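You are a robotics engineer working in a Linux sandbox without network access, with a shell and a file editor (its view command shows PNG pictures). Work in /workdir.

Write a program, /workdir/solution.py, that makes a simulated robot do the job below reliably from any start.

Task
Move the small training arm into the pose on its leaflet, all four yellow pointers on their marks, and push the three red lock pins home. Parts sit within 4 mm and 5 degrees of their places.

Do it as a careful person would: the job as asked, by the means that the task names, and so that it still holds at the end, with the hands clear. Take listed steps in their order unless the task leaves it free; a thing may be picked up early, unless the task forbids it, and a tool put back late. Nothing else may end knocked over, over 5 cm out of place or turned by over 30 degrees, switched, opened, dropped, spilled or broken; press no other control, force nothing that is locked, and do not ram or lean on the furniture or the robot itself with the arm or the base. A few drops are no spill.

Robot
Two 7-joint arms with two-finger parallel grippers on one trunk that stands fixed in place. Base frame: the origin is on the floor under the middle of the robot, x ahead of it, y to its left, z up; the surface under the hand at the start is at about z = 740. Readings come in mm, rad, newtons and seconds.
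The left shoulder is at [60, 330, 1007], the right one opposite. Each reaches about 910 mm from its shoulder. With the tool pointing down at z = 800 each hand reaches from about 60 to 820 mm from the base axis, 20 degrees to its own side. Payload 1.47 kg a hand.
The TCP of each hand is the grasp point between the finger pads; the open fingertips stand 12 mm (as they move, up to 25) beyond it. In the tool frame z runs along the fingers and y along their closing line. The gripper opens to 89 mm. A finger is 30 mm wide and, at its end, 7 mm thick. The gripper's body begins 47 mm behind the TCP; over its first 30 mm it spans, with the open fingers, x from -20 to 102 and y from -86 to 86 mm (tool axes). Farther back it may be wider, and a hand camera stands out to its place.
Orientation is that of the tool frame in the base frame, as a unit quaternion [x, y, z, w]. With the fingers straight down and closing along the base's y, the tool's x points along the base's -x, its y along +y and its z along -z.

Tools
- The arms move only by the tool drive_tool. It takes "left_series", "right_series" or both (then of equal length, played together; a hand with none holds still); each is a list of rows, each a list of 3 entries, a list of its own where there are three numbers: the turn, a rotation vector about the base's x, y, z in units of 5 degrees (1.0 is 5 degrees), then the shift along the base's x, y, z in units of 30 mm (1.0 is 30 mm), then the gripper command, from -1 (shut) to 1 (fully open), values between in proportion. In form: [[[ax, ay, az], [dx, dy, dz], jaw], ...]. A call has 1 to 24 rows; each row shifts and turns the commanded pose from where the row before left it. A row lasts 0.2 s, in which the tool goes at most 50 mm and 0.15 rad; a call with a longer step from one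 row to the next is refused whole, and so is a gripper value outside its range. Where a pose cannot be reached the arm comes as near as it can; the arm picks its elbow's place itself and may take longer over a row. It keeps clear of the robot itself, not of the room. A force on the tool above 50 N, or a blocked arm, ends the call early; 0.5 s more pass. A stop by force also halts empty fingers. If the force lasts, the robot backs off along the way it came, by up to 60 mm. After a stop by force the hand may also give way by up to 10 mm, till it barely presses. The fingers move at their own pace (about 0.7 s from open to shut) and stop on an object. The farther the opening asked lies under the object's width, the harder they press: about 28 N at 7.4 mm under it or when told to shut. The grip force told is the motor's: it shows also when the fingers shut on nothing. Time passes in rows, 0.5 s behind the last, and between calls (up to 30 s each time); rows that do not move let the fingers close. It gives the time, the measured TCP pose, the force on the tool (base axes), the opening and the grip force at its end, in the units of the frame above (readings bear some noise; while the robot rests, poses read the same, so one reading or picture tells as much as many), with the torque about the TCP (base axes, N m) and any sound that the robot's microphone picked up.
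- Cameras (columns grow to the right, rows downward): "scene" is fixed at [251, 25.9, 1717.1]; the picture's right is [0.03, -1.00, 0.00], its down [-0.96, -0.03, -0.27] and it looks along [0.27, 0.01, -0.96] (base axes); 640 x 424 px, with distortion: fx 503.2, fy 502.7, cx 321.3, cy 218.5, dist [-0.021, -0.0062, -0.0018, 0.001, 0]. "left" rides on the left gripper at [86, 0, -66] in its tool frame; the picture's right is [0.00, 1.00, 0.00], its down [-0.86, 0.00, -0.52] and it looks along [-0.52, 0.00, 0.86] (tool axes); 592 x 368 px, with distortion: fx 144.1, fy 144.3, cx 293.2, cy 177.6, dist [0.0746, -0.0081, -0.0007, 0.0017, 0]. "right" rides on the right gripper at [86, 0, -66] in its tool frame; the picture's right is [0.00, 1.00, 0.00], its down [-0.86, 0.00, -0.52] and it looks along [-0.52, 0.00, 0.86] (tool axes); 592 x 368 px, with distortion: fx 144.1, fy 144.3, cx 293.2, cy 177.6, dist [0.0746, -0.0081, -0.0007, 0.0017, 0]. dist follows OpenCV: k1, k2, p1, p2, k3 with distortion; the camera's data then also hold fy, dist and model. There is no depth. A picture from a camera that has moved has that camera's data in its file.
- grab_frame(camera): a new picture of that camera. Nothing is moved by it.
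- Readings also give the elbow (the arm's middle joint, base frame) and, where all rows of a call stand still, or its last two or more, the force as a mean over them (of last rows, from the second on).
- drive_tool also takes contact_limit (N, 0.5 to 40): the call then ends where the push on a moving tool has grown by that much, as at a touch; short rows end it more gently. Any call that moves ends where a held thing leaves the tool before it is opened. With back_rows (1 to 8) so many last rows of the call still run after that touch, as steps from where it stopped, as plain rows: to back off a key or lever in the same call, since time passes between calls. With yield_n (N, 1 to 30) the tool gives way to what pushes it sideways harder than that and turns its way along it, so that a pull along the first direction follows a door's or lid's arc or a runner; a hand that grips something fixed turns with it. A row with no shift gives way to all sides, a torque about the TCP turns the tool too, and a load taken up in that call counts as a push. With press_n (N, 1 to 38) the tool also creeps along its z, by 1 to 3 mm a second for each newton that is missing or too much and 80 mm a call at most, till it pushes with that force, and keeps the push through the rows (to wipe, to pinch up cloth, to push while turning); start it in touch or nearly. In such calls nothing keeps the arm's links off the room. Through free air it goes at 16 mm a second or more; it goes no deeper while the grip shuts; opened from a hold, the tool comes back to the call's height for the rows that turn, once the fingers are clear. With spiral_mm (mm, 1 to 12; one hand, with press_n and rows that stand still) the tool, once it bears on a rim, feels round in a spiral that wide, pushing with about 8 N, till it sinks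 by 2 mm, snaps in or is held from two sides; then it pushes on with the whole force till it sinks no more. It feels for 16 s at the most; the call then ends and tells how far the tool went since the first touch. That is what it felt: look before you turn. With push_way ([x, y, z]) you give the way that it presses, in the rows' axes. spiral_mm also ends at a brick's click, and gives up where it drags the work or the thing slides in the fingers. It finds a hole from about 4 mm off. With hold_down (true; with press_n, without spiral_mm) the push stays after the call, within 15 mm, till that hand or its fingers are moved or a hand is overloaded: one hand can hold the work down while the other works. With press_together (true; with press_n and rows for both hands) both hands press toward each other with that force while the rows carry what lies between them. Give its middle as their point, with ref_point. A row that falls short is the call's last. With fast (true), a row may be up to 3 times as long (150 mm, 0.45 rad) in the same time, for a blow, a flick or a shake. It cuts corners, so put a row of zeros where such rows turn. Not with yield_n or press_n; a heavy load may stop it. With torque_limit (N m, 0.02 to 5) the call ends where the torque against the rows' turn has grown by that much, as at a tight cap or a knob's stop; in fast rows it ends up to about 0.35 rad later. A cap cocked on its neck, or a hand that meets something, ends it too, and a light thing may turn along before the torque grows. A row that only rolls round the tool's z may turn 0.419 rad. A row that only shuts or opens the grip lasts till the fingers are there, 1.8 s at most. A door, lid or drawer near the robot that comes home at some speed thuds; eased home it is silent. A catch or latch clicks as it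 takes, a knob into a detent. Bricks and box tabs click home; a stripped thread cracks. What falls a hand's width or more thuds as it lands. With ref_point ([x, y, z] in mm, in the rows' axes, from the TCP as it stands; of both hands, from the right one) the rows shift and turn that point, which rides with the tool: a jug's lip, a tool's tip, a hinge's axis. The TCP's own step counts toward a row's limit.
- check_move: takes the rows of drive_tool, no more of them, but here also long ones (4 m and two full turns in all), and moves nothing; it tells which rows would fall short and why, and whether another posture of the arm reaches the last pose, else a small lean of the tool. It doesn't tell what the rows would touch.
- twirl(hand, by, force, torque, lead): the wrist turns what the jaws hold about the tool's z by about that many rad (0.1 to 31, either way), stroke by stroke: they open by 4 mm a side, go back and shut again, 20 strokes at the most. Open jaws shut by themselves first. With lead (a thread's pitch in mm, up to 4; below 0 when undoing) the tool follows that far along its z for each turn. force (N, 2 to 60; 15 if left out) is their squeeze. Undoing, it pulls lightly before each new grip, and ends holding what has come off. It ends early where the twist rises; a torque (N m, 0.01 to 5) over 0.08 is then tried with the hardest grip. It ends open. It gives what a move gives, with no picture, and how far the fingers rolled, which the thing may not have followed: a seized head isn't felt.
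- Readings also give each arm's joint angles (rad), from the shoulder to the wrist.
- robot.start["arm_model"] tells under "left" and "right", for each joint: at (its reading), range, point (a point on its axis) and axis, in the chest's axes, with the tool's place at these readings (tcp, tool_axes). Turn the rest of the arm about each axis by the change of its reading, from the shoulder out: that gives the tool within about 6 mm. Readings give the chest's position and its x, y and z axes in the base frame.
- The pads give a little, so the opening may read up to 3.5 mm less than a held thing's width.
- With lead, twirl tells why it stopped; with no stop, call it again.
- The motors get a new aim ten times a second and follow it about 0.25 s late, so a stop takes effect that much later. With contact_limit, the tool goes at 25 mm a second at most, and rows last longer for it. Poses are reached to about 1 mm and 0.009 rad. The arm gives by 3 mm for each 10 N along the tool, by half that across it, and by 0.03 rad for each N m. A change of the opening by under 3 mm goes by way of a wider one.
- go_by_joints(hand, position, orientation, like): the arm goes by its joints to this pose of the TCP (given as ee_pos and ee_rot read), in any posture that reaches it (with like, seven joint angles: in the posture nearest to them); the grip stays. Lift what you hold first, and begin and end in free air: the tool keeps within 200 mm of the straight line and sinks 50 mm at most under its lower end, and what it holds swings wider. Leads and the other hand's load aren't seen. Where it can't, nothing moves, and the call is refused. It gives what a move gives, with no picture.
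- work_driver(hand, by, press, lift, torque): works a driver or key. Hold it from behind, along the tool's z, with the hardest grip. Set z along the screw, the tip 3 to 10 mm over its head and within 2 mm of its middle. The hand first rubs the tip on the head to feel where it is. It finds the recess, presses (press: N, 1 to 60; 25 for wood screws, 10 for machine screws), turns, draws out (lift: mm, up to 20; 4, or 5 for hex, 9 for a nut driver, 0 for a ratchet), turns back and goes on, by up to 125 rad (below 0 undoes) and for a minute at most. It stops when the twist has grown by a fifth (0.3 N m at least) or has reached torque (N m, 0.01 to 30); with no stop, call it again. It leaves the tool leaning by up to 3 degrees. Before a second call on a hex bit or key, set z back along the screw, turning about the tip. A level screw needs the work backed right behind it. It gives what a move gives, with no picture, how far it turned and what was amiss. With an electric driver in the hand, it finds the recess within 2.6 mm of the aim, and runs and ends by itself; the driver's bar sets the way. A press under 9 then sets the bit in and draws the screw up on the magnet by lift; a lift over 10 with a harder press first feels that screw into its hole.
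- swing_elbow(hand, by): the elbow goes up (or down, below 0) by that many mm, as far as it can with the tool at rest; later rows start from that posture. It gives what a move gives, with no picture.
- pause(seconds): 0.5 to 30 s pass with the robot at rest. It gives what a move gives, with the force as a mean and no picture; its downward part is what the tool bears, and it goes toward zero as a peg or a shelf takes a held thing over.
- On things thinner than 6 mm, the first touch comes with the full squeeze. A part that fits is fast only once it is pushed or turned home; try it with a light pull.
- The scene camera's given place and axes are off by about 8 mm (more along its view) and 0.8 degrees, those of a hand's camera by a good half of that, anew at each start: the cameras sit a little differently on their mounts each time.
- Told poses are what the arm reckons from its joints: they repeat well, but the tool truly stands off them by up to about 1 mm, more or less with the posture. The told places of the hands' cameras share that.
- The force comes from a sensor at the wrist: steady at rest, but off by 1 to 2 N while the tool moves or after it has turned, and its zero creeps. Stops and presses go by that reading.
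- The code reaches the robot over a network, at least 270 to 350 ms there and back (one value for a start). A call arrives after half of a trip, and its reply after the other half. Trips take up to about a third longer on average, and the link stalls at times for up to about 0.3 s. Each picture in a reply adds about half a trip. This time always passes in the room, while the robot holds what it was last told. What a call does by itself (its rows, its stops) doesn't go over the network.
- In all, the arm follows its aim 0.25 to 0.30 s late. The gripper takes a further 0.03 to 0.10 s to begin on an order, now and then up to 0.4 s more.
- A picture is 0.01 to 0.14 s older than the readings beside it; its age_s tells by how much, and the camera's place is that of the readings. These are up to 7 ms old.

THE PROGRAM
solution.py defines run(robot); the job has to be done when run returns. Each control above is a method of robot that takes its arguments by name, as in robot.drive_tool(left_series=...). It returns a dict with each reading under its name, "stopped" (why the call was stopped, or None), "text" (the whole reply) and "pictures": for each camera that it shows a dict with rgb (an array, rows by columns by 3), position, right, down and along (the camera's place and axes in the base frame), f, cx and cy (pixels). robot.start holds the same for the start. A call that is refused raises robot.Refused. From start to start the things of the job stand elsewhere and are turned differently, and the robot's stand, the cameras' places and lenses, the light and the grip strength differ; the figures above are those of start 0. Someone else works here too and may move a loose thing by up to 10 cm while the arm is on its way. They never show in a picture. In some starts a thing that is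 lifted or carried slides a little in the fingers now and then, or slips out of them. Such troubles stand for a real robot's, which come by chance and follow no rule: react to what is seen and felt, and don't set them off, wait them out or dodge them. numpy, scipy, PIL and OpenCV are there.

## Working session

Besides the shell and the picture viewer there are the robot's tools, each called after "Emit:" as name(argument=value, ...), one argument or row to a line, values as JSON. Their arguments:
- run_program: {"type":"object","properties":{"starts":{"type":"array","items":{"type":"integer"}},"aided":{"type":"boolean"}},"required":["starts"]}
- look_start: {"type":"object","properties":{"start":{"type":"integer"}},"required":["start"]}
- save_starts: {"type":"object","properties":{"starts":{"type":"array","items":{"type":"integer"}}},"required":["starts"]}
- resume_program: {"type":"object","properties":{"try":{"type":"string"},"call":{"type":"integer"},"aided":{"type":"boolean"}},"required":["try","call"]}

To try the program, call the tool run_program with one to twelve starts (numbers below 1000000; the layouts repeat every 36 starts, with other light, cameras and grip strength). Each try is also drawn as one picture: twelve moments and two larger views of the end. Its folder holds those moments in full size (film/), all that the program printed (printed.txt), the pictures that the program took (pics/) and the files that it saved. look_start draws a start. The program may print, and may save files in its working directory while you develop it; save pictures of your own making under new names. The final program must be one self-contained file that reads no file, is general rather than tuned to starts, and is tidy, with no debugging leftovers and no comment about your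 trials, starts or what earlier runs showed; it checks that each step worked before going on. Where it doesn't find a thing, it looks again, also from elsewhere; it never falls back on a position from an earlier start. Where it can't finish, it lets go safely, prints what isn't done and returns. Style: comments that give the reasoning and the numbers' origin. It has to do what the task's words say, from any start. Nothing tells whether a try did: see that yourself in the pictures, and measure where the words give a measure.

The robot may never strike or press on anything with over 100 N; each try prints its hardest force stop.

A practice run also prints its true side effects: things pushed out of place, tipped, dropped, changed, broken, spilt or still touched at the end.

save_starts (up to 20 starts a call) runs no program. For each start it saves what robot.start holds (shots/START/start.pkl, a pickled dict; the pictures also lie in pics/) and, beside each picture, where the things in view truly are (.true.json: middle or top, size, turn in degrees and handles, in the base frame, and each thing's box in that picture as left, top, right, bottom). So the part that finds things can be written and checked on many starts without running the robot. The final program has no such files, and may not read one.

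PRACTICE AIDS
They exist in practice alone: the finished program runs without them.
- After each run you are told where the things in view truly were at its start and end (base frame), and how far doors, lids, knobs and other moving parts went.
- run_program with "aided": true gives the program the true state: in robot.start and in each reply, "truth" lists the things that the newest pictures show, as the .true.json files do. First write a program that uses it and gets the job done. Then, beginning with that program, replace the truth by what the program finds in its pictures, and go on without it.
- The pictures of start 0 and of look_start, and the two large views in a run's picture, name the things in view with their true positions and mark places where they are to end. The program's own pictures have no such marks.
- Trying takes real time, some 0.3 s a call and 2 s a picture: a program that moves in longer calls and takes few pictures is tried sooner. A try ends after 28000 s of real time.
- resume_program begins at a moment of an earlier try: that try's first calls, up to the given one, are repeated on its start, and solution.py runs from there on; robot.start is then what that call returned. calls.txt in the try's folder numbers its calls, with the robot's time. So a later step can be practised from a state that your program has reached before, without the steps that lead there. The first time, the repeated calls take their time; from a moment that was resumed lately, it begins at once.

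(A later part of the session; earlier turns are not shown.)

```bash
cd /workdir && cat build.sh && ./build.sh && wc -l src/*.py solution.py && cat src/a_geom.py src/b_model.py
```

```text
#!/bin/sh
cd /workdir; cat src/a_geom.py src/b_model.py src/c_vision.py src/c2_find.py src/d_robot.py src/e_job.py > solution.py
[ "$1" = final ] || cat dev/wrap.py >> solution.py
python -m py_compile solution.py
   142 src/a_geom.py
    90 src/b_model.py
   315 src/c2_find.py
   185 src/c_vision.py
   273 src/d_robot.py
   529 src/e_job.py
  1585 solution.py
  3119 total
import copy
import itertools

import cv2
import numpy as np
from scipy import ndimage
from scipy.linalg import block_diag
from scipy.spatial.transform import Rotation

TABLE = 740.0                       # height of the work surface, from the task
UP = np.array([0.0, 0.0, 1.0])


class Trouble(Exception):
    """A step did not work; the message says which."""


# ---------------------------------------------------------------- poses
# A pose is a 4 x 4 matrix in mm. Angles are in degrees unless said otherwise.

def unit(v):
    v = np.asarray(v, float)
    return v / np.maximum(np.linalg.norm(v, axis=-1, keepdims=True), 1e-12)


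def shift(x=0.0, y=0.0, z=0.0):
    pose = np.eye(4)
    pose[:3, 3] = x, y, z
    return pose


def turn(x=0.0, y=0.0, z=0.0):
    """The pose that turns by this rotation vector."""
    pose = np.eye(4)
    pose[:3, :3] = cv2.Rodrigues(np.radians([x, y, z]))[0]
    return pose


def pose_from(origin, z, x):
    """The pose with this z axis whose x axis is nearest to the given one."""
    z = unit(z)
    x = unit(x - z * np.dot(z, x))
    pose = shift(*origin)
    pose[:3, :3] = np.column_stack([x, np.cross(z, x), z])
    return pose


def heading(azimuth, dip=0.0):
    """The unit vector at this angle from the base's x, dipping below the level."""
    azimuth, dip = np.radians([azimuth, dip])
    return np.array([np.cos(azimuth) * np.cos(dip), np.sin(azimuth) * np.cos(dip), -np.sin(dip)])


def place(pose, points):
    return np.asarray(points, float) @ pose[:3, :3].T + pose[:3, 3]


def local(pose, points):
    return (np.asarray(points, float) - pose[:3, 3]) @ pose[:3, :3]


def step_between(a, b):
    """The shift and the rotation vector, in base axes, that take pose a to pose b."""
    spin = Rotation.from_matrix(b[:3, :3] @ a[:3, :3].T).as_rotvec(degrees=True)
    return b[:3, 3] - a[:3, 3], spin


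def blend(a, b, parts):
    """The poses at these parts of the straight way from a to b."""
    way, spin = step_between(a, b)
    parts = np.reshape(parts, (-1, 1))
    poses = np.tile(a, (len(parts), 1, 1))
    poses[:, :3, :3] = Rotation.from_rotvec(parts * spin, degrees=True).as_matrix() @ a[:3, :3]
    poses[:, :3, 3] += parts * way
    return list(poses)


def evenly(count):
    """The middles of so many equal parts of the span from -1 to 1."""
    count = int(count)
    return [(2 * i + 1) / count - 1 for i in range(count)]


class Solid:
    """A box with its edges along z rounded outward by a radius: also a cylinder or a bar.

    Its look, if it has one, is the mix of red, green and blue that is higher on it than beside it.
    """

    def __init__(self, pose, x, y, z, radius=0.0, look=None):
        spans = np.array([x, y, z], float)
        self.pose = pose @ shift(*spans.mean(1))
        self.half = np.abs(spans[:, 1] - spans[:, 0]) / 2
        self.radius, self.look = radius, look

    def distance(self, points):
        x, y, z = np.moveaxis(np.abs(local(self.pose, points)) - self.half, -1, 0)
        flat = np.hypot(np.maximum(x, 0), np.maximum(y, 0)) + np.minimum(np.maximum(x, y), 0)
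        flat = flat - self.radius
        return np.hypot(np.maximum(flat, 0), np.maximum(z, 0)) + np.minimum(np.maximum(flat, z), 0)

    def outline(self, eye):
        """Points of the outline that this eye sees, in the solid's own axes.

        Each is a spot of the box (-1 to 1 on each axis), the wall's normal and the outline's course.
        """
        eye = local(self.pose, eye)
        count = int(7 * np.sqrt(self.radius))       # small rounds are sampled more densely
        normals = [heading(360 * (i + 0.5) / count) for i in range(count)]
        spots = [np.sign(normal) for normal in normals]
        for axis, side in itertools.product((0, 1), (-1, 1)):
            for part in evenly(self.half[1 - axis] / 2):
                normals.append(side * np.eye(3)[axis])
                spots.append(normals[-1] + part * np.eye(3)[1 - axis])
        spots, normals = np.array(spots), np.array(normals)
        # Where the wall faces the eye, the outline runs along the far face's rim.
        facing = np.sum((eye - spots * self.half) * normals, 1) - self.radius
        spots[:, 2] = -np.sign(facing) * np.sign(eye[2])
        points = list(zip(spots, normals, np.cross(UP, normals)))
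        # It passes from one rim to the other where the sight grazes a corner of the wall.
        for *signs, side in itertools.product((-1, 1), repeat=3):
            x, y = eye[:2] - signs * self.half[:2]
            spread = np.arccos(min(1, self.radius / np.hypot(x, y)))
            normal = heading(np.degrees(np.arctan2(y, x) + side * spread))
            if (normal[:2] * signs > 0).all():
                points += [([*signs, part], normal, UP) for part in evenly(self.half[2] / 2)]
        return points

    def hull(self):
        """Points that span the solid."""
        normals = np.array([heading(azimuth) for azimuth in range(15, 360, 30)])
        rim = np.sign(normals) * self.half + self.radius * normals
        return place(self.pose, np.vstack([rim - UP * self.half, rim + UP * self.half]))


def distance_to(solids, points):
    nearest = np.full(np.shape(points)[:-1], np.inf)
    for solid in solids:
        nearest = np.minimum(nearest, solid.distance(points))
    return nearest


# ---------------------------------------------------------------- the things of the job
# Their sizes were measured by fitting these shapes to close pictures from many sides.

DARK = -np.ones(3) / 3
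LIGHT = -DARK
WARM = np.array([0.7, 0.0, -0.7])   # yellow, brass and orange against grey or blue
GREY = np.array([0.7, 0.0, -1.0])   # the dial against the blue mat or white paper
RED = np.array([0.8, -0.8, 0.0])
MAT_COLOUR = np.array([110.0, 132.0, 145.0])    # the bench's blue mat, as seen with no colour cast

JOINT_NAMES = ("turntable", "shoulder", "elbow", "wrist")   # in the leaflet's order
ON_MARKS = np.array([0.0, 75.0, -50.0, -60.0])  # where each scale carries its yellow mark
JOINT_RANGES = [(-60, 60), (30, 120), (-105, 20), (-80, 80)]

# The frames of the base and the turntable stand on the table, with x toward the yellow mark and
# the yellow pointer. A link's frame has x along the link and z along its joint's axis, pointing
# into the face that carries the scales and the bushes.
BASE, TURNTABLE, HOUSING, UPPER_ARM, FOREARM, CLAW = range(6)
AXIS = (0, 0)
DIAL_HEIGHT = 50.0
ARM_PARTS = {                       # link, spans along x, y and z, radius, look
    "foot": (BASE, AXIS, AXIS, (0, 38), 75),
    "dial": (BASE, AXIS, AXIS, (38, 50), 100, GREY),
    "dial hole": (BASE, (80.3, 80.3), AXIS, (50, 50), 3.3, DARK),
    "dial mark": (BASE, (95.6, 95.6), AXIS, (50, 50), 3, WARM),
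    "disc": (TURNTABLE, AXIS, AXIS, (55.5, 55.5), 62.5, LIGHT),
    "pointer": (TURNTABLE, (55, 84), (-12, 12), (55, 57), 0, WARM),
    "pointer's nose": (TURNTABLE, (83, 87), (-12, 12), (52, 58), 0),
    "pointer's bush": (TURNTABLE, (80.3, 80.3), AXIS, (57, 61), 7),
    "pointer's hole": (TURNTABLE, (80.3, 80.3), AXIS, (61, 61), 3.2, DARK),
    "shoulder drum": (HOUSING, AXIS, AXIS, (-18, 18), 36),
    "shoulder block": (HOUSING, (-36, 36), (-37, 0), (-18, 18), 0),
    "shoulder plate": (UPPER_ARM, (0, 30), AXIS, (-22.3, -20.3), 11.8, LIGHT),
    "shoulder hub": (UPPER_ARM, AXIS, AXIS, (-23.6, -22.3), 9.5, DARK),
    "shoulder bush": (UPPER_ARM, (28, 28), AXIS, (-27, -22.3), 7, WARM),
    "upper arm": (UPPER_ARM, (30, 85), (-12.5, 12.5), (-23, 23), 0),
    "elbow plate": (UPPER_ARM, (85, 115), AXIS, (-22.3, -20.3), 11.8, LIGHT),
    "elbow hub": (UPPER_ARM, (115, 115), AXIS, (-23.6, -22.3), 9.5, DARK),
    "elbow bush": (UPPER_ARM, (87, 87), AXIS, (-27, -22.3), 7, WARM),
    "elbow drum": (FOREARM, AXIS, AXIS, (-18, 18), 36, DARK),
    "elbow mark": (FOREARM, (25.5, 25.5), (-21.4, -21.4), (-18, -18), 2.3, WARM),
    "forearm": (FOREARM, (20, 80), (-12, 12), (-16.5, 16.5), 0),
    "wrist plate": (FOREARM, (80, 100), AXIS, (-15.8, -13.8), 11.2, LIGHT),
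    "wrist hub": (FOREARM, (100, 100), AXIS, (-17.9, -15.8), 9.2, DARK),
    "wrist drum": (CLAW, AXIS, AXIS, (-12, 12), 24.8, DARK),
    "wrist mark": (CLAW, (-19.2, -19.2), (11.1, 11.1), (-12, -12), 2.3, WARM),
    "claw": (CLAW, (20, 45), (-10.2, 10.2), (-11.4, 11.4), 0, WARM),
    "prongs": (CLAW, (40, 72), (-7, 7), (-11.4, 11.4), 0, WARM),
}

# What a pin can lie on, by its distance from the training arm's axis: disc, dial and table.
SURFACES = [(62.5, 55.5), (97, DIAL_HEIGHT), (np.inf, 0)]
LEAFLET_WIDTH, LEAFLET_HEIGHT, LEAFLET_LEAN = 440.0, 340.0, 36.0
RACK_HEIGHT = 26.0

# A pin's frame lies where its head meets its shank, with x toward the tip.
HEAD_RADIUS, HEAD_LENGTH, SHANK_LENGTH = 8.0, 28.0, 20.0
# The frames of pins that are home. The turntable is locked first, as the push on the other two
# pins would turn it; the lower of those comes next, while there is room above it for the fingers.
SEATS = {
    "turntable": (TURNTABLE, pose_from([80.3, 0, 62], [1, 0, 0], -UP)),
    "shoulder": (UPPER_ARM, pose_from([28, 0, -27], [1, 0, 0], UP)),
    "elbow": (UPPER_ARM, pose_from([87, 0, -27], [1, 0, 0], UP)),
}


def link_frames(stand, angles):
    """The frames of the training arm. Its stand is x, y, the rise over the table and the yaw.

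    At a yaw of 0 the posed arm points along y, and the dial's mark lies 134 degrees right of x.
    """
    upright = shift(stand[0], stand[1], TABLE + stand[2]) @ turn(z=stand[3])
    base = upright @ turn(z=-134.2)
    spin = turn(z=angles[0])
    housing = upright @ spin @ pose_from([0, 0, 92], [1, 0, 0], [0, 1, 0])
    upper_arm = housing @ turn(z=angles[1])
    forearm = upper_arm @ shift(115) @ turn(z=angles[2])
    claw = forearm @ shift(100) @ turn(z=angles[3])
    return np.array([base, base @ spin, housing, upper_arm, forearm, claw])


def arm_solids(stand, angles):
    frames = link_frames(stand, angles)
    return [Solid(frames[link], *shape) for link, *shape in ARM_PARTS.values()]


def pin_head(pin):
    return Solid(pin @ turn(y=90), AXIS, AXIS, (-HEAD_LENGTH, 0), HEAD_RADIUS, RED)
```

```bash
cd /workdir && cat src/d_robot.py
```

```text
# ---------------------------------------------------------------- the robot's arms

FULL_OPENING = 89.0                 # from the task

# Balls (x, y, z, radius; tool frame) that cover the hand's outline as a camera sees it from the
# side: gripper body, flange with its knob, last link, the box on the back, the camera's stalk.
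HAND_BALLS = np.array([
    (0, 27, -72, 27), (0, -27, -72, 27), (0, 0, -72, 27), (0, 18, -105, 34), (0, -18, -105, 34),
    (0, 0, -140, 46), (0, 0, -177, 43), (0, -45, -166, 14), (0, 0, -215, 43), (0, 0, -255, 45),
    (-44, 0, -94, 21), (-44, 0, -110, 21), (60, 0, -110, 12), (94, 0, -84, 25)], float)
# The same for the forearm: how far back from the wrist, how far to the side, and the radius.
FOREARM_BALLS = [(0, -30, 50), (0, 15, 45), (0, 65, 50), (55, 65, 40), (105, 35, 45), (150, 0, 55),
                 (215, 0, 55), (280, 0, 60)]


def finger_balls(opening):
    """Balls round the fingers' ends (the first eight), their knuckles and their levers."""
    side, tip = opening / 2, fingertip(opening)
    ends = [(x, s * (side + out), tip - back, r) for out, back, r in ((3.5, 6, 6), (6, 22, 8))
            for x in (-9, 9) for s in (-1, 1)]
    levers = [(0, s * (side + out), tip - back, r)
              for out, back, r in ((10, 48, 16), (41, 75, 13)) for s in (-1, 1)]
    return np.array(ends + levers, float)


def rotations(axis, angles):
    cross = np.cross(np.eye(3), axis)
    angles = angles[:, None, None]
    return np.eye(3) + np.sin(angles) * cross + (1 - np.cos(angles)) * (cross @ cross)


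class Limb:
    """Kinematics of one robot arm, for many postures (rows of 7 angles in rad) at once."""

    def __init__(self, start, side):
        model = start["arm_model"][side]
        axes = np.array(start["chest axes"])
        chest = pose_from(start["chest position"], axes[2], axes[0])
        tool_axes = np.array(model["tool_axes"])
        self.known_at = np.array(model["at"])
        self.low, self.high = np.array(model["range"]).T
        self.points = place(chest, model["point"])
        self.axes = unit(model["axis"]) @ chest[:3, :3].T
        self.tool = chest @ pose_from(model["tcp"], tool_axes[2], tool_axes[0])
        # The rolling joints of the two arms count opposite ways.
        self.sense = np.where(np.arange(7) % 2, 1.0, np.sign(self.axes[0, 2]))

    def forward(self, q):
        """The tool's poses, and a point on each joint's axis with that axis."""
        count = len(q)
        spin, way = np.tile(np.eye(3), (count, 1, 1)), np.zeros((count, 3))
        points, axes = np.empty((2, count, 7, 3))
        for j in range(7):
            points[:, j] = spin @ self.points[j] + way
            axes[:, j] = spin @ self.axes[j]
            spin = spin @ rotations(self.axes[j], q[:, j] - self.known_at[j])
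            way = points[:, j] - spin @ self.points[j]
        poses = np.tile(np.eye(4), (count, 1, 1))
        poses[:, :3, :3], poses[:, :3, 3] = spin, way
        return poses @ self.tool, points, axes

    def toward(self, q, goals, rounds):
        """Postures for the goals by the least joint motion, which is how drive_tool picks them.

        Also gives what is left of the way, in mm, with 1 rad counted as 300 mm.
        """
        for done in range(rounds + 1):
            poses, points, axes = self.forward(q)
            spin = Rotation.from_matrix(goals[:, :3, :3] @ poses[:, :3, :3].transpose(0, 2, 1))
            error = np.hstack([(goals[:, :3, 3] - poses[:, :3, 3]) / 300, spin.as_rotvec()])
            if done == rounds:
                return q, 300 * np.linalg.norm(error, axis=1)
            slope = np.concatenate([np.cross(axes, poses[:, None, :3, 3] - points) / 300, axes], 2)
            square = slope.transpose(0, 2, 1) @ slope + 1e-3 * np.eye(6)
            change = (slope @ np.linalg.solve(square, error[..., None]))[..., 0]
            change /= np.maximum(1, np.abs(change).max(1, keepdims=True) / 0.4)
            q = np.clip(q + change, self.low, self.high)

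    def seeds(self, goal):
        """Rough postures for a goal: the elbow up, the wrist straight or rolled either way."""
        wrist = place(goal, [0, 0, -247]) - self.points[0]
        bearing = np.arctan2(wrist[1], wrist[0])
        wrists = [(0, 0.6, 0), (0, 0.6, 2), (0, 0.6, -2), (2, 1, -2), (-2, 1, 2)]
        return np.array([(bearing, 0.3, 0, 2.0, *w) for w in wrists]) * self.sense

    def slack(self, q):
        """How far (rad) the postures are from a joint's end, a stretched or a folded elbow."""
        ends = np.minimum(q - self.low, self.high - q).min(-1)
        # The arm is straight at 0.4 rad of the elbow; past 3.0 the wrist meets the shoulder.
        return np.minimum(ends, np.minimum(q[..., 3] - 0.5, 3.0 - q[..., 3]))

    def balls(self, q, opening):
        """Middles and radii of balls that cover the fingers, the hand and the arm."""
        poses, points, axes = self.forward(q)
        hand = np.vstack([finger_balls(opening), HAND_BALLS])
        middles = hand[:, :3] @ poses[:, :3, :3].transpose(0, 2, 1) + poses[:, None, :3, 3]
        elbow, wrist = points[:, 3], points[:, 5]
        # The forearm ends in a neck that curves round the wrist, on the outer side of each arm.
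        back, neck = -self.sense[0] * axes[:, 4], -self.sense[0] * axes[:, 5]
        arm = [(wrist + along * back + aside * neck, radius) for along, aside, radius in FOREARM_BALLS]
        arm.append((elbow, 95))
        middles = np.concatenate([middles, np.stack([m for m, _ in arm], 1)], 1)
        return middles, np.concatenate([hand[:, 3], [r for _, r in arm]])


class Hand:
    """One arm with its gripper: plans its ways, drives it and keeps its readings."""

    WAY_STEPS = 30                  # poses at which a way through free air is checked
    # A way may bow upward, toward the robot or to a side, to pass round things.
    BOWS = np.array([(0, 0, 0), (0, 0, 70), (-70, 0, 40), (-110, 0, 130), (0, 0, 180),
                     (-60, 130, 80), (-60, -130, 80)], float)

    def __init__(self, robot, side, readings):
        self.robot, self.side, self.readings = robot, side, readings
        self.limb = Limb(robot.start, side)
        self.aim = self.pose()      # rows count from the commanded pose, not the measured one
        self.opening = FULL_OPENING
        self.hold = None            # while it holds a pin, the tool's pose in the pin's frame
        self.heard_snap = False     # whether a catch was heard to take during its moves
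        self.mount, self.gains = np.zeros(6), np.ones(3)
        self.camera = np.linalg.inv(self.aim) @ camera_pose(robot.start["pictures"][side])

    def reading(self, name):
        return np.array(self.readings[f"{self.side}_{name}"])

    def pose(self):
        pose = shift(*self.reading("ee_pos"))
        pose[:3, :3] = Rotation.from_quat(self.reading("ee_rot")).as_matrix()
        return pose

    def width(self):
        return float(self.reading("gripper_width"))

    def posture(self):
        return self.reading("joint angles")

    def as_solids(self):
        middles, radii = self.limb.balls(self.posture()[None], self.opening)
        return [Solid(shift(*m), AXIS, AXIS, (-r - 30, r + 30), r + 30)
                for m, r in zip(middles[0], radii) if r > 15]

    def look(self):
        picture = self.robot.grab_frame(camera=self.side)["pictures"][self.side]
        return View(picture, self).mount(self.mount)

    def drive(self, poses, **options):
        """One row for each pose. Gives why the robot stopped, or None."""
        jaw = 2 * self.opening / FULL_OPENING - 1
        for first in range(0, len(poses), 24):
            rows = []
            for pose in poses[first:first + 24]:
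                way, spin = step_between(self.aim, pose)
                rows.append([(spin / 5).tolist(), (way / 30).tolist(), jaw])
                self.aim = pose
            reply = self.robot.drive_tool(**{f"{self.side}_series": rows}, **options)
            self.readings.update(reply)
            self.heard_snap |= "snap" in (reply.get("heard") or "")
            if reply["stopped"] or "press_n" in options:
                self.aim = self.pose()
                return reply["stopped"] and reply["stopped"].split(";")[0]
        return None

    def move(self, *poses, mm=40.0, degrees=7.5, **options):
        """Straight from pose to pose, in rows of at most so many mm and degrees."""
        fine, lengths = [self.aim], [0.0]
        for pose in poses:
            way, spin = step_between(fine[-1], pose)
            length = max(np.linalg.norm(way) / mm, np.linalg.norm(spin) / degrees, 1e-6)
            count = int(np.ceil(10 * length))
            fine += blend(fine[-1], pose, np.arange(1, count + 1) / count)
            lengths += [length / count] * count
        covered = np.cumsum(lengths)
        marks = np.linspace(0, covered[-1], int(np.ceil(covered[-1])) + 1)[1:]
        return self.drive([fine[np.abs(covered - mark).argmin()] for mark in marks], **options)

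    def grip(self, opening):
        """Sets the fingers and gives the opening that they reach."""
        self.opening = opening
        self.drive([self.aim])
        return self.width()

    def let_go(self, opening):
        self.hold = None
        self.grip(opening)

    def travel(self, *poses, **options):
        """A move through free air, which has to arrive."""
        stopped = self.move(*poses, **options)
        way, spin = step_between(self.pose(), poses[-1])
        if stopped or np.linalg.norm(way) > 6 or np.linalg.norm(spin) > 3:
            raise Trouble(f"the {self.side} hand did not arrive: {stopped or 'it fell short'}")

    def clearance(self, q, solids, opening, first_ball=0):
        """The least gap between the solids and the arm, for postures q[..., 7]."""
        middles, radii = self.limb.balls(q.reshape(-1, 7), opening)
        gaps = distance_to(solids, middles[:, first_ball:]) - radii[first_ball:]
        # The arm's own column, 130 mm thick, counts for all but the balls at the elbow.
        column = Solid(shift(*self.limb.points[0]), AXIS, AXIS, (-270, 60), 75)
        own = column.distance(middles[:, :-3]) - radii[:-3]
        return np.minimum(gaps.min(1), own.min(1)).reshape(q.shape[:-1])

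    def rehearse(self, q, paths):
        """The postures along paths[n, step] from q[n], and the least slack on each path."""
        postures, slack = [], np.full(len(q), np.inf)
        # An arm that starts near an end may stay as near to it while it gets away.
        credit = np.maximum(0, 0.25 - self.limb.slack(q))
        for step in range(paths.shape[1]):
            before = q
            q, miss = self.limb.toward(q, paths[:, step], 2)
            smooth = (miss < 3) & (np.abs(q - before).max(1) < 0.6)
            slack = np.minimum(slack, np.where(smooth, self.limb.slack(q) + credit, -1))
            credit = credit * 0.8
            postures.append(q)
        return np.stack(postures, 1), slack

    def ways_to(self, goal, q, start):
        """Ways to try: straight, or as the joints would go to each posture that fits the goal."""
        seeds = np.vstack([q, self.limb.seeds(goal)])
        ends, miss = self.limb.toward(seeds, np.tile(goal, (len(seeds), 1, 1)), 16)
        # Half a circle's two coordinates: a bowed way leaves and arrives along its bow.
        angles = np.linspace(0, np.pi, self.WAY_STEPS + 1)[1:, None]
        parts, swell = (1 - np.cos(angles)) / 2, np.sin(angles)
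        ways, taken = [], []
        for end in ends[miss < 1]:
            if all(np.abs(end - other).max() > 0.7 for other in taken):
                taken.append(end)
                ways.append(self.limb.forward(q + parts * (end - q))[0])
        if not ways:
            return np.empty((0, self.WAY_STEPS, 4, 4))
        ways = np.array(ways + [blend(start, goal, parts)])
        ways[:, -1] = goal
        bowed = np.repeat(ways[None], len(self.BOWS), 0)
        bowed[..., :3, 3] += self.BOWS[:, None, None] * swell
        return bowed.reshape(-1, self.WAY_STEPS, 4, 4)

    def plan(self, work, solids, work_solids, opening, posture=None, air=30):
        """A clear way to work[0] after which the arm can go through all the poses of work.

        It starts where the arm is, or in another posture. During the work the fingers' ends may
        touch things; the rest of the arm keeps off work_solids. Gives a cost, which is endless
        where there is no way, and the way.
        """
        q = self.posture() if posture is None else posture
        start = self.limb.forward(q[None])[0][0]
        ways = self.ways_to(work[0], q, start)
        if not len(ways):
            return np.inf, None
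        steps = [pose for a, b in zip(work, work[1:]) for pose in blend(a, b, (0.5, 1))] or work
        paths = np.concatenate([ways, np.tile(steps, (len(ways), 1, 1, 1))], 1)
        postures, slack = self.rehearse(np.tile(q, (len(ways), 1)), paths)
        # Short ways are best, far from the joints' ends, that leave the elbow high.
        costs = (np.abs(np.diff(postures, axis=1)).max(2).sum(1) + 15 * np.maximum(0, 0.55 - slack)
                 - self.limb.forward(postures[:, -1])[1][:, 3, 2] / 60)
        if self.hold is not None:   # a pin that falls from high up rolls far
            costs += ways[:, :, 2, 3].mean(1) / 25
        gap_now = self.clearance(q, solids, opening)
        for i in np.argsort(costs):
            if slack[i] < 0.15:
                continue
            room = self.clearance(postures[i, self.WAY_STEPS:], work_solids, opening, 8).min()
            if room < 4:
                continue
            gaps = self.clearance(postures[i, :self.WAY_STEPS], solids, opening)
            # 30 mm of air leave room for a held pin's shank. Near the way's ends less will do.
            gone, to_go = (np.linalg.norm((ways[i] - end)[:, :3, 3], axis=1)
                           for end in (start, work[0]))
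            needed = np.minimum(air, np.minimum(gap_now + gone / 8, gaps[-1] + to_go / 8) - 3)
            if gaps[-1] > 8 and (gaps >= needed).all():
                return costs[i] + 0.15 * max(0, 25 - room), list(ways[i])
        return np.inf, None
```

```bash
cd /workdir && cat src/e_job.py | head -280
```

```text
# ---------------------------------------------------------------- grips and viewpoints

def low_grip(lean):
    """The tool over the origin with its fingers' lowest corners at z = 0, leaning toward -x.

    The camera is on the side of -x, and the fingers, 30 mm wide, close along y.
    """
    return shift(z=15 * abs(np.sin(np.radians(lean)))) @ turn(y=180 - lean) @ shift(z=-fingertip(0))


def front_grip(along, depth, lean, roll):
    """The tool in a link's frame, coming from the scales' side and closing across the link."""
    return shift(along, 0, depth) @ turn(y=lean) @ turn(z=roll) @ shift(z=-fingertip(0))


def tool_turn(azimuth, dip, roll):
    """The fingers point this way; at a roll of 0 the camera is on top."""
    return pose_from([0, 0, 0], heading(azimuth, dip), heading(azimuth, dip - 90)) @ turn(z=roll)


# For each joint: the link that is held to turn it, the opening to come with, and the grips, best
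# first. Each link is held where no drum is in the way, so that only its own joint is loaded.
HOLDS = [
    (TURNTABLE, 42, [shift(69, 0, DIAL_HEIGHT + 2) @ turn(z=spin) @ low_grip(lean)
                     for spin, lean in ((180, 15), (180, 25), (0, -25), (0, -35))]),
    (UPPER_ARM, 45, [front_grip(53, -7, lean, roll) for lean in (-30, -20) for roll in (0, 180)]),
    (FOREARM, 45, [front_grip(58, 0, lean, roll) for lean in (25, 10) for roll in (180, 0)]),
    (CLAW, 45, [front_grip(43, 6, lean, roll) for lean in (0, -15, 15) for roll in (180, 0)]),
]
# A pin's tapered tip takes up 1 mm at its bush with ease: 0.7 degrees on the dial, 2 at the drums.
TOLERANCES = np.array([0.7, 1.2, 1.2, 2.0])

FINGER_ROOM = 8.0                   # to each side of a pin that is to be picked up
PIN_OPENING = 2 * (HEAD_RADIUS + FINGER_ROOM)
PAD_GIVE = 3.5                      # how far the opening may differ from a held width, from the task
# At this lean the gripper's body stays behind the head's front, and the pads still hold its length.
INSERTING_LEAN = 15
STAND_OFF = -60.0                   # the depth from which a pin goes straight at its bush
TIP_INSIDE = 6 - SHANK_LENGTH       # a pin that is felt this deep does not rest on the bush's rim
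# How the hand may be rolled about each pin: away from the links that stand over it.
ROLLS = {"turntable": (0, -25, 25, -45, 45), "shoulder": (45, 60, 30, 75), "elbow": (60, 80, 45, 100)}


def pin_grip(lean, spin=0):
    """The tool in the frame of a lying pin, with the fingers down on the table.

    They close across the head, or at a spin of 90 degrees either way on the pin's two ends.
    """
    middle = (SHANK_LENGTH - HEAD_LENGTH) / 2 if spin % 180 else -HEAD_LENGTH / 2
    # Leaning fingers reach the pin's axis only near their low corners, so these go to its middle.
    ahead = np.sign(lean) * np.interp(abs(lean), [15, 30, 45], [0, 8, 11])
    return shift(middle, 0, -HEAD_RADIUS) @ turn(z=spin) @ shift(ahead) @ low_grip(lean)


def pin_span(grip):
    return HEAD_LENGTH + SHANK_LENGTH if abs(grip[0, 1]) > 0.5 else 2 * HEAD_RADIUS


INSERTING_GRIP = pin_grip(INSERTING_LEAN)
# Grips for bringing a pin out into the open: steep ones, lengthwise ones, and flat ones that reach
# under the training arm.
CARRYING_GRIPS = [[pin_grip(lean, spin) for lean in leans for spin in spins] for leans, spins in (
    ((0, -15, 20, -30), (0, 180)), ((0, -20, 20), (90, -90)),
    ((30, 35, -40, -45, -50, -55), (0, 180)), ((30, -35, -45, -50, -55), (90, -90)))]


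def way_down(pose):
    """The way to a pose at the table: along the fingers, which keeps it low, then straight down."""
    return [shift(z=30) @ pose @ shift(z=-45), shift(z=25) @ pose, pose]


def alike(a, b, mm, degrees):
    way, spin = step_between(a, b)
    return np.linalg.norm(way) < mm and np.linalg.norm(spin) < degrees


# ---------------------------------------------------------------- the job

class Job:
    # High, near the robot and out to the side, where a hand is in nobody's way and sees the bench.
    RESTS = {"left": shift(370, 480, 1060) @ tool_turn(-20, 70, 180),
             "right": shift(390, -380, 1060) @ tool_turn(20, 70, 180)}
    WAYS_OUT = [(-100, 0, 60), (-100, 0, 0), (0, 0, 100), (-60, 80, 30), (-60, -80, 30)]

    def __init__(self, robot):
        self.robot = robot
        readings = dict(robot.start)
        self.left, self.right = Hand(robot, "left", readings), Hand(robot, "right", readings)
        self.rest_postures = {}
        self.fixtures = []
        self.arm = None
        self.overview = []          # the latest views of the mat
        self.out_of_reach = []      # the heads of the pins for which no grip was found
        self.aims = {}              # by joint, the angle to which it was last carried
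        self.caught = set()         # the pins that were felt to go home

    # ---- getting about

    def other(self, hand):
        return self.left if hand is self.right else self.right

    def obstacles(self, hand, floor, before_link=CLAW + 1):
        table = Solid(np.eye(4), (-500, 2000), (-2000, 2000), (0, TABLE + floor))
        arm = self.arm.solids(before_link) if self.arm else []
        return [table, *self.fixtures, *self.other(hand).as_solids(), *arm]

    def best_plan(self, hand, works, opening, moving=CLAW + 1, **options):
        """The number of the work that the hand can do most easily and the way to it, or None."""
        # The table counts as higher for the loose things on it: pins, leads, the kits' parts.
        on_way, at_work = self.obstacles(hand, 30), self.obstacles(hand, 15, moving)
        plans = [hand.plan(work, on_way, at_work, opening, **options) for work in works]
        best = np.argmin([cost + 0.3 * i for i, (cost, _) in enumerate(plans)])
        return (best, plans[best][1]) if plans[best][1] else None

    def reach(self, hand, works, opening=None, moving=CLAW + 1):
        """Goes to the first pose of one of the works and gives its number; None if none can be done."""
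        opening = hand.opening if opening is None else opening
        plan = self.best_plan(hand, works, opening, moving)
        if not plan and self.best_plan(hand, works, opening, moving, posture=self.rest_postures[hand.side]):
            self.rest(hand, unwind=True)
            plan = self.best_plan(hand, works, opening, moving)
        if not plan:
            return None
        hand.opening = opening
        hand.travel(*plan[1])
        return plan[0]

    def rest(self, hand, unwind=False):
        """Takes a hand to its rest, and if asked back into its first posture there."""
        pose = self.RESTS[hand.side]
        for _ in range(6):
            if np.linalg.norm(hand.aim[:3, 3] - pose[:3, 3]) < 10:
                break
            rolled = [[pose @ turn(z=roll)] for roll in (0, 90, -90, 180)]
            # Out of a corner it first backs off: toward the robot, upward, or along the fingers.
            outs = [[shift(*way) @ hand.aim] for way in self.WAYS_OUT] + [[hand.aim @ shift(z=-60)]]
            plan = (self.best_plan(hand, rolled, hand.opening)
                    or self.best_plan(hand, rolled, hand.opening, air=15)
                    or self.best_plan(hand, outs, hand.opening, air=10))
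            if plan:
                hand.travel(*plan[1])
        else:
            raise Trouble(f"the {hand.side} hand has no clear way back")
        if unwind:
            hand.readings.update(self.robot.go_by_joints(
                hand=hand.side, position=pose[:3, 3].tolist(), like=self.rest_postures[hand.side].tolist(),
                orientation=Rotation.from_matrix(pose[:3, :3]).as_quat().tolist()))
            note('unwound', hand.side, hand.posture() - self.rest_postures[hand.side])
            hand.aim = pose

    def look_at(self, hand, target, distance, directions):
        """A view of a point, from the easiest of these (azimuth, dip) directions; or None."""
        # The point is put 20 degrees off the camera's axis, where the fingers do not hide it.
        aimed = np.linalg.inv(shift(*place(hand.camera @ turn(x=20), [0, 0, distance])))
        works = [[shift(*target) @ tool_turn(*direction, roll) @ aimed]
                 for direction in directions for roll in (130, -130, 45, -45)]
        for first in range(0, len(works), 4):
            if self.reach(hand, works[first:first + 4]) is not None:
                return hand.look()
        return None

    # ---- finding the training arm

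    def survey(self):
        mounts, views = {}, {}
        for hand in (self.left, self.right):
            views[hand] = [View(self.robot.start["pictures"][hand.side], hand)]
            self.rest(hand)
            self.rest_postures[hand.side] = hand.posture()
            views[hand].append(hand.look())
            hand.gains = balance_colours(views[hand])
            mounts[hand] = find_mount(views[hand])
            hand.mount = mounts[hand].numbers
        views, left_views = views[self.right], [view.mount(self.left.mount) for view in views[self.left]]
        # Lookouts high over the near half of the table; more of them only if the arm is not found.
        for y in (-120, -300, 40, -450):
            if self.reach(self.right, [[shift(470, y, 1060) @ tool_turn(0, 70, roll)]
                                       for roll in (150, -150, 110, -110)]) is None:
                continue
            views.append(self.right.look())
            try:
                self.arm = TrainingArm(views, mounts[self.right])
                break
            except Trouble:
                continue
        else:
            raise Trouble("the training arm was not found")
        self.right.mount = self.arm.mount
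        self.fixtures = find_fixtures(views + left_views, self.arm.stand)

    def measure(self):
        """Reads all four joints from close views of the dial, the two drums and the wrist."""
        arm = self.arm
        facing = arm.stand[3] + arm.angles[0] / 2
        sights = [(place(arm.frame(BASE), [60, 0, DIAL_HEIGHT]), 170, [(35, 60), (20, 45)]),
                  (place(arm.frame(UPPER_ARM), [80, 0, -20]), 190, [(facing + 15, 35), (facing + 25, 50)]),
                  (place(arm.frame(CLAW), [0, 0, -12]), 170, [(facing + 25, 30), (facing + 40, 40)])]
        views = [view for view in (self.look_with([self.right], *sight) for sight in sights) if view]
        if not views or not (arm.refine(views) or arm.refine(views, reach=12)):
            raise Trouble("the training arm's joints could not be read")
        self.right.mount = arm.mount
        depths = {name: seated_depth(views, arm.seat(name)) for name in SEATS}
        arm.depths = {name: depth for name, depth in depths.items() if depth is not None}

    # ---- posing it

    def turn_joint(self, joint, goal):
        """Grips a link and carries it along its arc until its joint is at the goal."""
        hand, arm = self.right, self.arm
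        link, opening, grips = HOLDS[joint]
        away = shift(z=-45)

        def arc(grip, start, end):
            angles = np.linspace(start, end, int(abs(end - start) / 6) + 2)
            return [arm.frame(link, joint, angle) @ grip for angle in angles]

        arcs = [arc(grip, arm.angles[joint], goal) for grip in grips]
        chosen = self.reach(hand, [[a[0] @ away, *a, a[-1] @ away] for a in arcs], opening, link)
        if chosen is None:
            raise Trouble(f"the {JOINT_NAMES[joint]} is out of reach")
        arm.refine([hand.look()])
        poses = arc(grips[chosen], arm.angles[joint], goal)
        try:
            hand.travel(poses[0] @ away, poses[0], contact_limit=6)
            if not 17 < hand.grip(10) < 27:         # the links are 20 to 24 mm wide
                raise Trouble(f"the grip for the {JOINT_NAMES[joint]} missed")
            stopped = hand.move(*poses[1:], mm=6, degrees=4)
            # The joint's friction holds the hand back by a millimetre or two: aim that much farther.
            lag = local(poses[-1], hand.pose()[:3, 3])[1]
            if stopped or abs(lag) > 6:
                raise Trouble(f"the {JOINT_NAMES[joint]} does not turn freely")
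            hand.move(poses[-1] @ shift(y=-lag), mm=1)
            arm.turned(joint, goal)
        finally:
            hand.grip(opening)
            hand.move(hand.aim @ away)
        arm.refine([hand.look()])

    def joints_off(self):
        """The joints whose pointers are off their marks. One with a pin in it is never turned."""
        off = np.abs(self.arm.angles - ON_MARKS) > TOLERANCES
        return [joint for joint in np.flatnonzero(off) if JOINT_NAMES[joint] not in self.arm.depths]

    def pose_arm(self):
        self.out_of_reach = []
        for joint in self.joints_off():
            # A joint that was turned before and missed its mark gets an aim that makes up for it.
            miss = self.arm.angles[joint] - self.aims.get(joint, self.arm.angles[joint])
            aim = ON_MARKS[joint] - 0.6 * np.clip(miss, -2, 2)
            self.turn_joint(joint, aim)
            self.aims[joint] = aim

    # ---- fetching a pin

    def find_pin(self, wanted=lambda middle: True, lookouts=None):
        """The frame of a loose pin, or None. Looks over the mat from more and more sides."""
        x, y = self.arm.stand[:2]
        sights = [(self.right, (x - 90, y + 220), 380, [(10, 65), (35, 55)]),
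                  (self.left, (x - 30, y + 280), 350, [(-30, 60), (-10, 50)]),
                  (self.right, (x - 60, y - 60), 330, [(30, 65), (10, 50)]),
                  (self.right, (x - 250, y + 150), 330, [(20, 85), (30, 70)]),
                  (self.left, (x + 30, y + 130), 260, [(-70, 45), (-50, 45)]),
                  (self.right, (x + 60, y - 100), 280, [(30, 50), (45, 40)])]
        self.overview = []
        for hand, spot, distance, directions in sights[:lookouts]:
            view = self.look_with([hand], [*spot, TABLE], distance, directions)
            if not view:
                continue
            self.overview.append(view)
            middles = [middle for middle, _ in loose_heads(view, self.arm)
                       if on_bench(view, middle) and wanted(middle)
                       and distance_to(self.out_of_reach, middle) > 12]
            for middle in sorted(middles, key=lambda middle: middle[1]):
                # Only a close view tells at which end of the head the thin shank is.
                for sides in ([(20, 80), (30, 60), (0, 50)], [(-40, 60), (60, 55), (-70, 40)]):
                    close = self.look_with([self.right, self.left], middle, 185, sides)
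                    pin, plain = study_pin(close, self.arm, middle) if close else (None, False)
                    note('close', middle, close and close.side, plain)
                    if plain:
                        return pin
```

```bash
cd /workdir && cat src/e_job.py | tail -n +281
```

```text
        return None

    def look_with(self, hands, *sight):
        for hand in hands:
            self.rest(self.other(hand))
            view = self.look_at(hand, *sight)
            if view:
                return view
        return None

    def fitted(self, pin, grip):
        """The grip, nudged if need be so that the hand has room, and how far aside it comes down.

        The fingers push the pin to their middle as they shut, so they may come down to one side.
        """
        span = pin_span(grip)
        balls = np.vstack([finger_balls(span + 2 * FINGER_ROOM), HAND_BALLS])
        needed = balls[:, 3] + np.where(np.arange(len(balls)) < 8, 1, 4)
        solids = self.fixtures + self.arm.solids()
        may_slide = span < HEAD_LENGTH and grip is not INSERTING_GRIP
        for along, aside in grid((0, -7, 7) if may_slide else [0], (0, -4.5, 4.5)):
            poses = way_down(pin @ shift(along) @ grip @ shift(y=aside))
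            if (distance_to(solids, [place(pose, balls[:, :3]) for pose in poses]) > needed).all():
                return shift(along) @ grip, shift(y=aside)
        return None

    def pick(self, hand, pin, grips):
        """Picks a pin up with one of these grips. Gives False if none of them is in reach."""
        span = pin_span(grips[0])
        opening = span + 2 * FINGER_ROOM
        grips = list(filter(None, (self.fitted(pin, grip) for grip in grips)))
        if not grips:
            return False
        self.rest(self.other(hand))
        chosen = self.reach(hand, [way_down(pin @ grip @ aside) for grip, aside in grips], opening)
        if chosen is None:
            return False
        (grip, aside), above = grips[chosen], hand.aim
        note('grip', hand.side, span, np.degrees(np.arccos(-grip[2, 2])), hand.aim[:3, 3], aside[1, 3])
        try:
            for height in (25, 14):     # it may have been moved meanwhile, so look on the way down
                middle = place(pin, [-HEAD_LENGTH / 2, 0, 0])
                seen, plain = study_pin(hand.look(), self.arm, middle)
                if seen is not None and not plain and seen[:3, 0] @ pin[:3, 0] < 0:
                    seen = seen @ shift(-HEAD_LENGTH) @ turn(z=180)
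                note('seen', None if seen is None else (local(pin, seen[:3, 3]), step_between(pin, seen)[1][2].round(1)), plain)
                if seen is None or not alike(seen, pin, 7, 15):
                    raise Trouble("the pin is no longer where it was")
                pin = seen
                hand.travel(shift(z=height) @ pin @ grip @ aside, contact_limit=6)
            # The fingers feel for the table, since only 8 mm of them can reach past the pin's axis.
            down = pin @ grip @ aside @ shift(z=fingertip(0) - fingertip(opening))
            hand.move(shift(z=-4) @ down, mm=2, contact_limit=3)
            touch = hand.pose()[2, 3]
            note('touch', touch - down[2, 3])
            if touch > down[2, 3] + 4:
                raise Trouble("the fingers came down on something")
            hand.move(hand.aim @ shift(z=fingertip(opening) - fingertip(span)))
            if abs(hand.grip(0) - span) > PAD_GIVE:
                raise Trouble("the fingers missed the pin")
            hand.hold = shift(z=hand.pose()[2, 3] - touch) @ grip
        finally:
            if hand.hold is None:
                hand.grip(opening)
            hand.travel(shift(z=max(0, TABLE + 25 - hand.aim[2, 3])) @ hand.aim, above, mm=15)
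        if hand.width() < span - PAD_GIVE:
            raise Trouble("the pin slipped out of the fingers")
        return True

    def lay_down(self, hand):
        """Lays the held pin on free mat where the right hand takes it with ease. Gives its frame."""
        grip = hand.hold
        opening = pin_span(grip) + 2 * FINGER_ROOM
        spots = grid((450, 390, 510), (-60, 10, -130, 80, -200, 150), [TABLE])
        around = spots[:, None] + np.vstack([radius * ring(24) for radius in (8, 20, 32, 44, 56)])
        views = [*self.overview, self.other(hand).look()]
        free = (summed(views, around, mat) > 0.5).mean(1) > 0.98
        for spot in spots[free]:
            pins = [lying_pin(spot + HEAD_RADIUS * UP, yaw) for yaw in (90, 50, 120, 0, -60)]
            chosen = self.reach(hand, [way_down(pin @ grip) for pin in pins])
            if chosen is not None:
                above, near, down = way_down(pins[chosen] @ grip)
                hand.travel(near)
                hand.move(shift(z=-5) @ down, mm=3, contact_limit=3)
                hand.move(shift(z=1) @ hand.aim)
                hand.let_go(opening)
                hand.travel(near, above)
                return pins[chosen]
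        raise Trouble("there is no free place for the pin")

    def bring_out(self, pin):
        """Takes a pin out into the open with either hand. Gives its new frame, or None."""
        for grips, hand in itertools.product(CARRYING_GRIPS, (self.right, self.left)):
            if self.pick(hand, pin, grips):
                return self.lay_down(hand)
        self.out_of_reach.append(pin_head(pin))
        return None

    def clear_ground(self):
        """Brings out the pins that the posed arm would stand over or in front of."""
        def wanted(middle):
            return middle[0] > self.arm.stand[0] - 110      # the hand camera stands out that far

        for _ in SEATS:
            pin = self.find_pin(wanted, lookouts=2)
            if pin is None:
                break
            self.bring_out(pin)

    def fetch_pin(self):
        """Ends with a pin in the right hand, its tip pointing away from the camera."""
        pin = self.find_pin()
        if pin is None:
            self.out_of_reach = []
            raise Trouble("no loose pin is in sight and within reach")
        if not self.pick(self.right, pin, [INSERTING_GRIP]):
            pin = self.bring_out(pin)
            if pin is None or not self.pick(self.right, pin, [INSERTING_GRIP]):
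                raise Trouble("a pin lies out of reach")

    # ---- pushing it home

    def line_up(self, name, grip):
        """Brings the right hand before a bush. Gives the tool's pose for each depth of the pin."""
        def poses(roll):
            return lambda depth: self.arm.seat(name) @ turn(x=roll) @ shift(depth) @ grip

        ways = [poses(roll) for roll in ROLLS[name]]
        chosen = self.reach(self.right, [[at(STAND_OFF), at(0)] for at in ways])
        if chosen is None:
            raise Trouble(f"the {name}'s bush is out of reach")
        self.right.heard_snap = False
        return ways[chosen]

    def felt_depth(self, name, grip):
        return local(self.arm.seat(name), (self.right.pose() @ np.linalg.inv(grip))[:3, 3])[0]

    def press(self, name):
        """Pushes the gripped pin straight on until its catch is heard."""
        hand = self.right
        start, way = hand.pose(), self.arm.seat(name)[:3, 0]
        # The catch takes at about 10 N. The arm gives 5 mm for each 10 N, so the aim lies deep.
        for force in (12, 18, 26):
            if not hand.heard_snap:
                hand.move(shift(*30 * way) @ start, mm=1.5, contact_limit=force)
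                note('pushed', force, _where(self, name))
        if hand.heard_snap:
            self.caught.add(name)
        # Under the load the hand strays aside and takes the link along: it comes back to its line.
        gone = step_between(start, hand.pose())[0] @ way
        hand.move(shift(*gone * way) @ start, mm=1)

    def insert(self, name):
        """Guides the held pin into a bush and pushes it home."""
        hand, arm, grip = self.right, self.arm, self.right.hold
        at = self.line_up(name, grip)
        if hand.width() < HEAD_RADIUS:
            raise Trouble("the pin slipped out of the fingers")
        view = hand.look()
        note('held', *_held(view, grip))
        arm.refine([view], hiders=[pin_head(view.tool @ np.linalg.inv(grip))])
        try:
            hand.travel(at(-SHANK_LENGTH - 8), contact_limit=5)
            hand.move(at(-8), mm=2, contact_limit=5)
            note('in', _where(self, name))
            if self.felt_depth(name, grip) < TIP_INSIDE:
                way = arm.seat(name)[:3, 0].tolist()
                hand.drive([hand.aim] * 2, press_n=8, spiral_mm=4, push_way=way)
                note('spiral', _where(self, name))
            if self.felt_depth(name, grip) > TIP_INSIDE:
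                self.press(name)
            if name not in self.caught and self.felt_depth(name, grip) < -6:
                raise Trouble(f"the {name}'s pin did not go in")
            hand.let_go(PIN_OPENING)
            arm.depths[name] = 0.0
        finally:
            hand.move(at(STAND_OFF), mm=10)

    def push_home(self, name):
        """Grips a pin that stands in its bush anew, and pushes it as far as it goes."""
        hand = self.right
        hand.grip(PIN_OPENING)
        at = self.line_up(name, INSERTING_GRIP)
        try:
            hand.travel(at(min(self.arm.depths[name], 0)), contact_limit=5)
            if abs(hand.grip(0) - 2 * HEAD_RADIUS) > PAD_GIVE:
                raise Trouble(f"the fingers missed the {name}'s pin")
            self.press(name)
            note('push_home', hand.heard_snap)
            self.caught.add(name)
        finally:
            hand.grip(PIN_OPENING)
            hand.move(at(STAND_OFF), mm=10)

    def pins_out(self):
        """The pins that were not both felt to catch and seen home; the camera tells that to 2 mm."""
        return [name for name in SEATS
                if name not in self.caught or self.arm.depths.get(name, -np.inf) < -3]

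    # ---- the whole

    def step(self):
        """Looks how things stand and does what is next. Gives True when nothing is left to do."""
        self.empty_hands()
        if not self.arm:
            self.survey()
        self.measure()
        if not self.aims:
            self.clear_ground()
        if self.joints_off():
            self.pose_arm()
        elif not self.pins_out():
            return True
        elif self.pins_out()[0] in self.arm.depths:
            self.push_home(self.pins_out()[0])
        else:
            self.fetch_pin()
            self.insert(self.pins_out()[0])
        return False

    def empty_hands(self):
        for hand in (self.left, self.right):
            if hand.hold is not None and hand.grip(0) > 3:
                self.lay_down(hand)
            hand.hold = None

    def undone(self):
        if not self.arm:
            return ["the training arm was not found"]
        return ([f"the {JOINT_NAMES[joint]}'s pointer is off its mark" for joint in self.joints_off()]
                + [f"the {name}'s pin is not home" for name in self.pins_out()])


def run(robot):
    def attempt(action, *arguments):
        try:
            return action(*arguments)
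        except (Trouble, robot.Refused) as trouble:
            print("Setback:", trouble)
            return None

    job = Job(robot)
    for _ in range(24):             # it takes 5 steps when all goes well
        if attempt(job.step):
            break
    attempt(job.empty_hands)
    for hand in (job.left, job.right):
        attempt(job.rest, hand)
    print("Not done: " + "; ".join(job.undone()) if job.undone() else "Done.")
```

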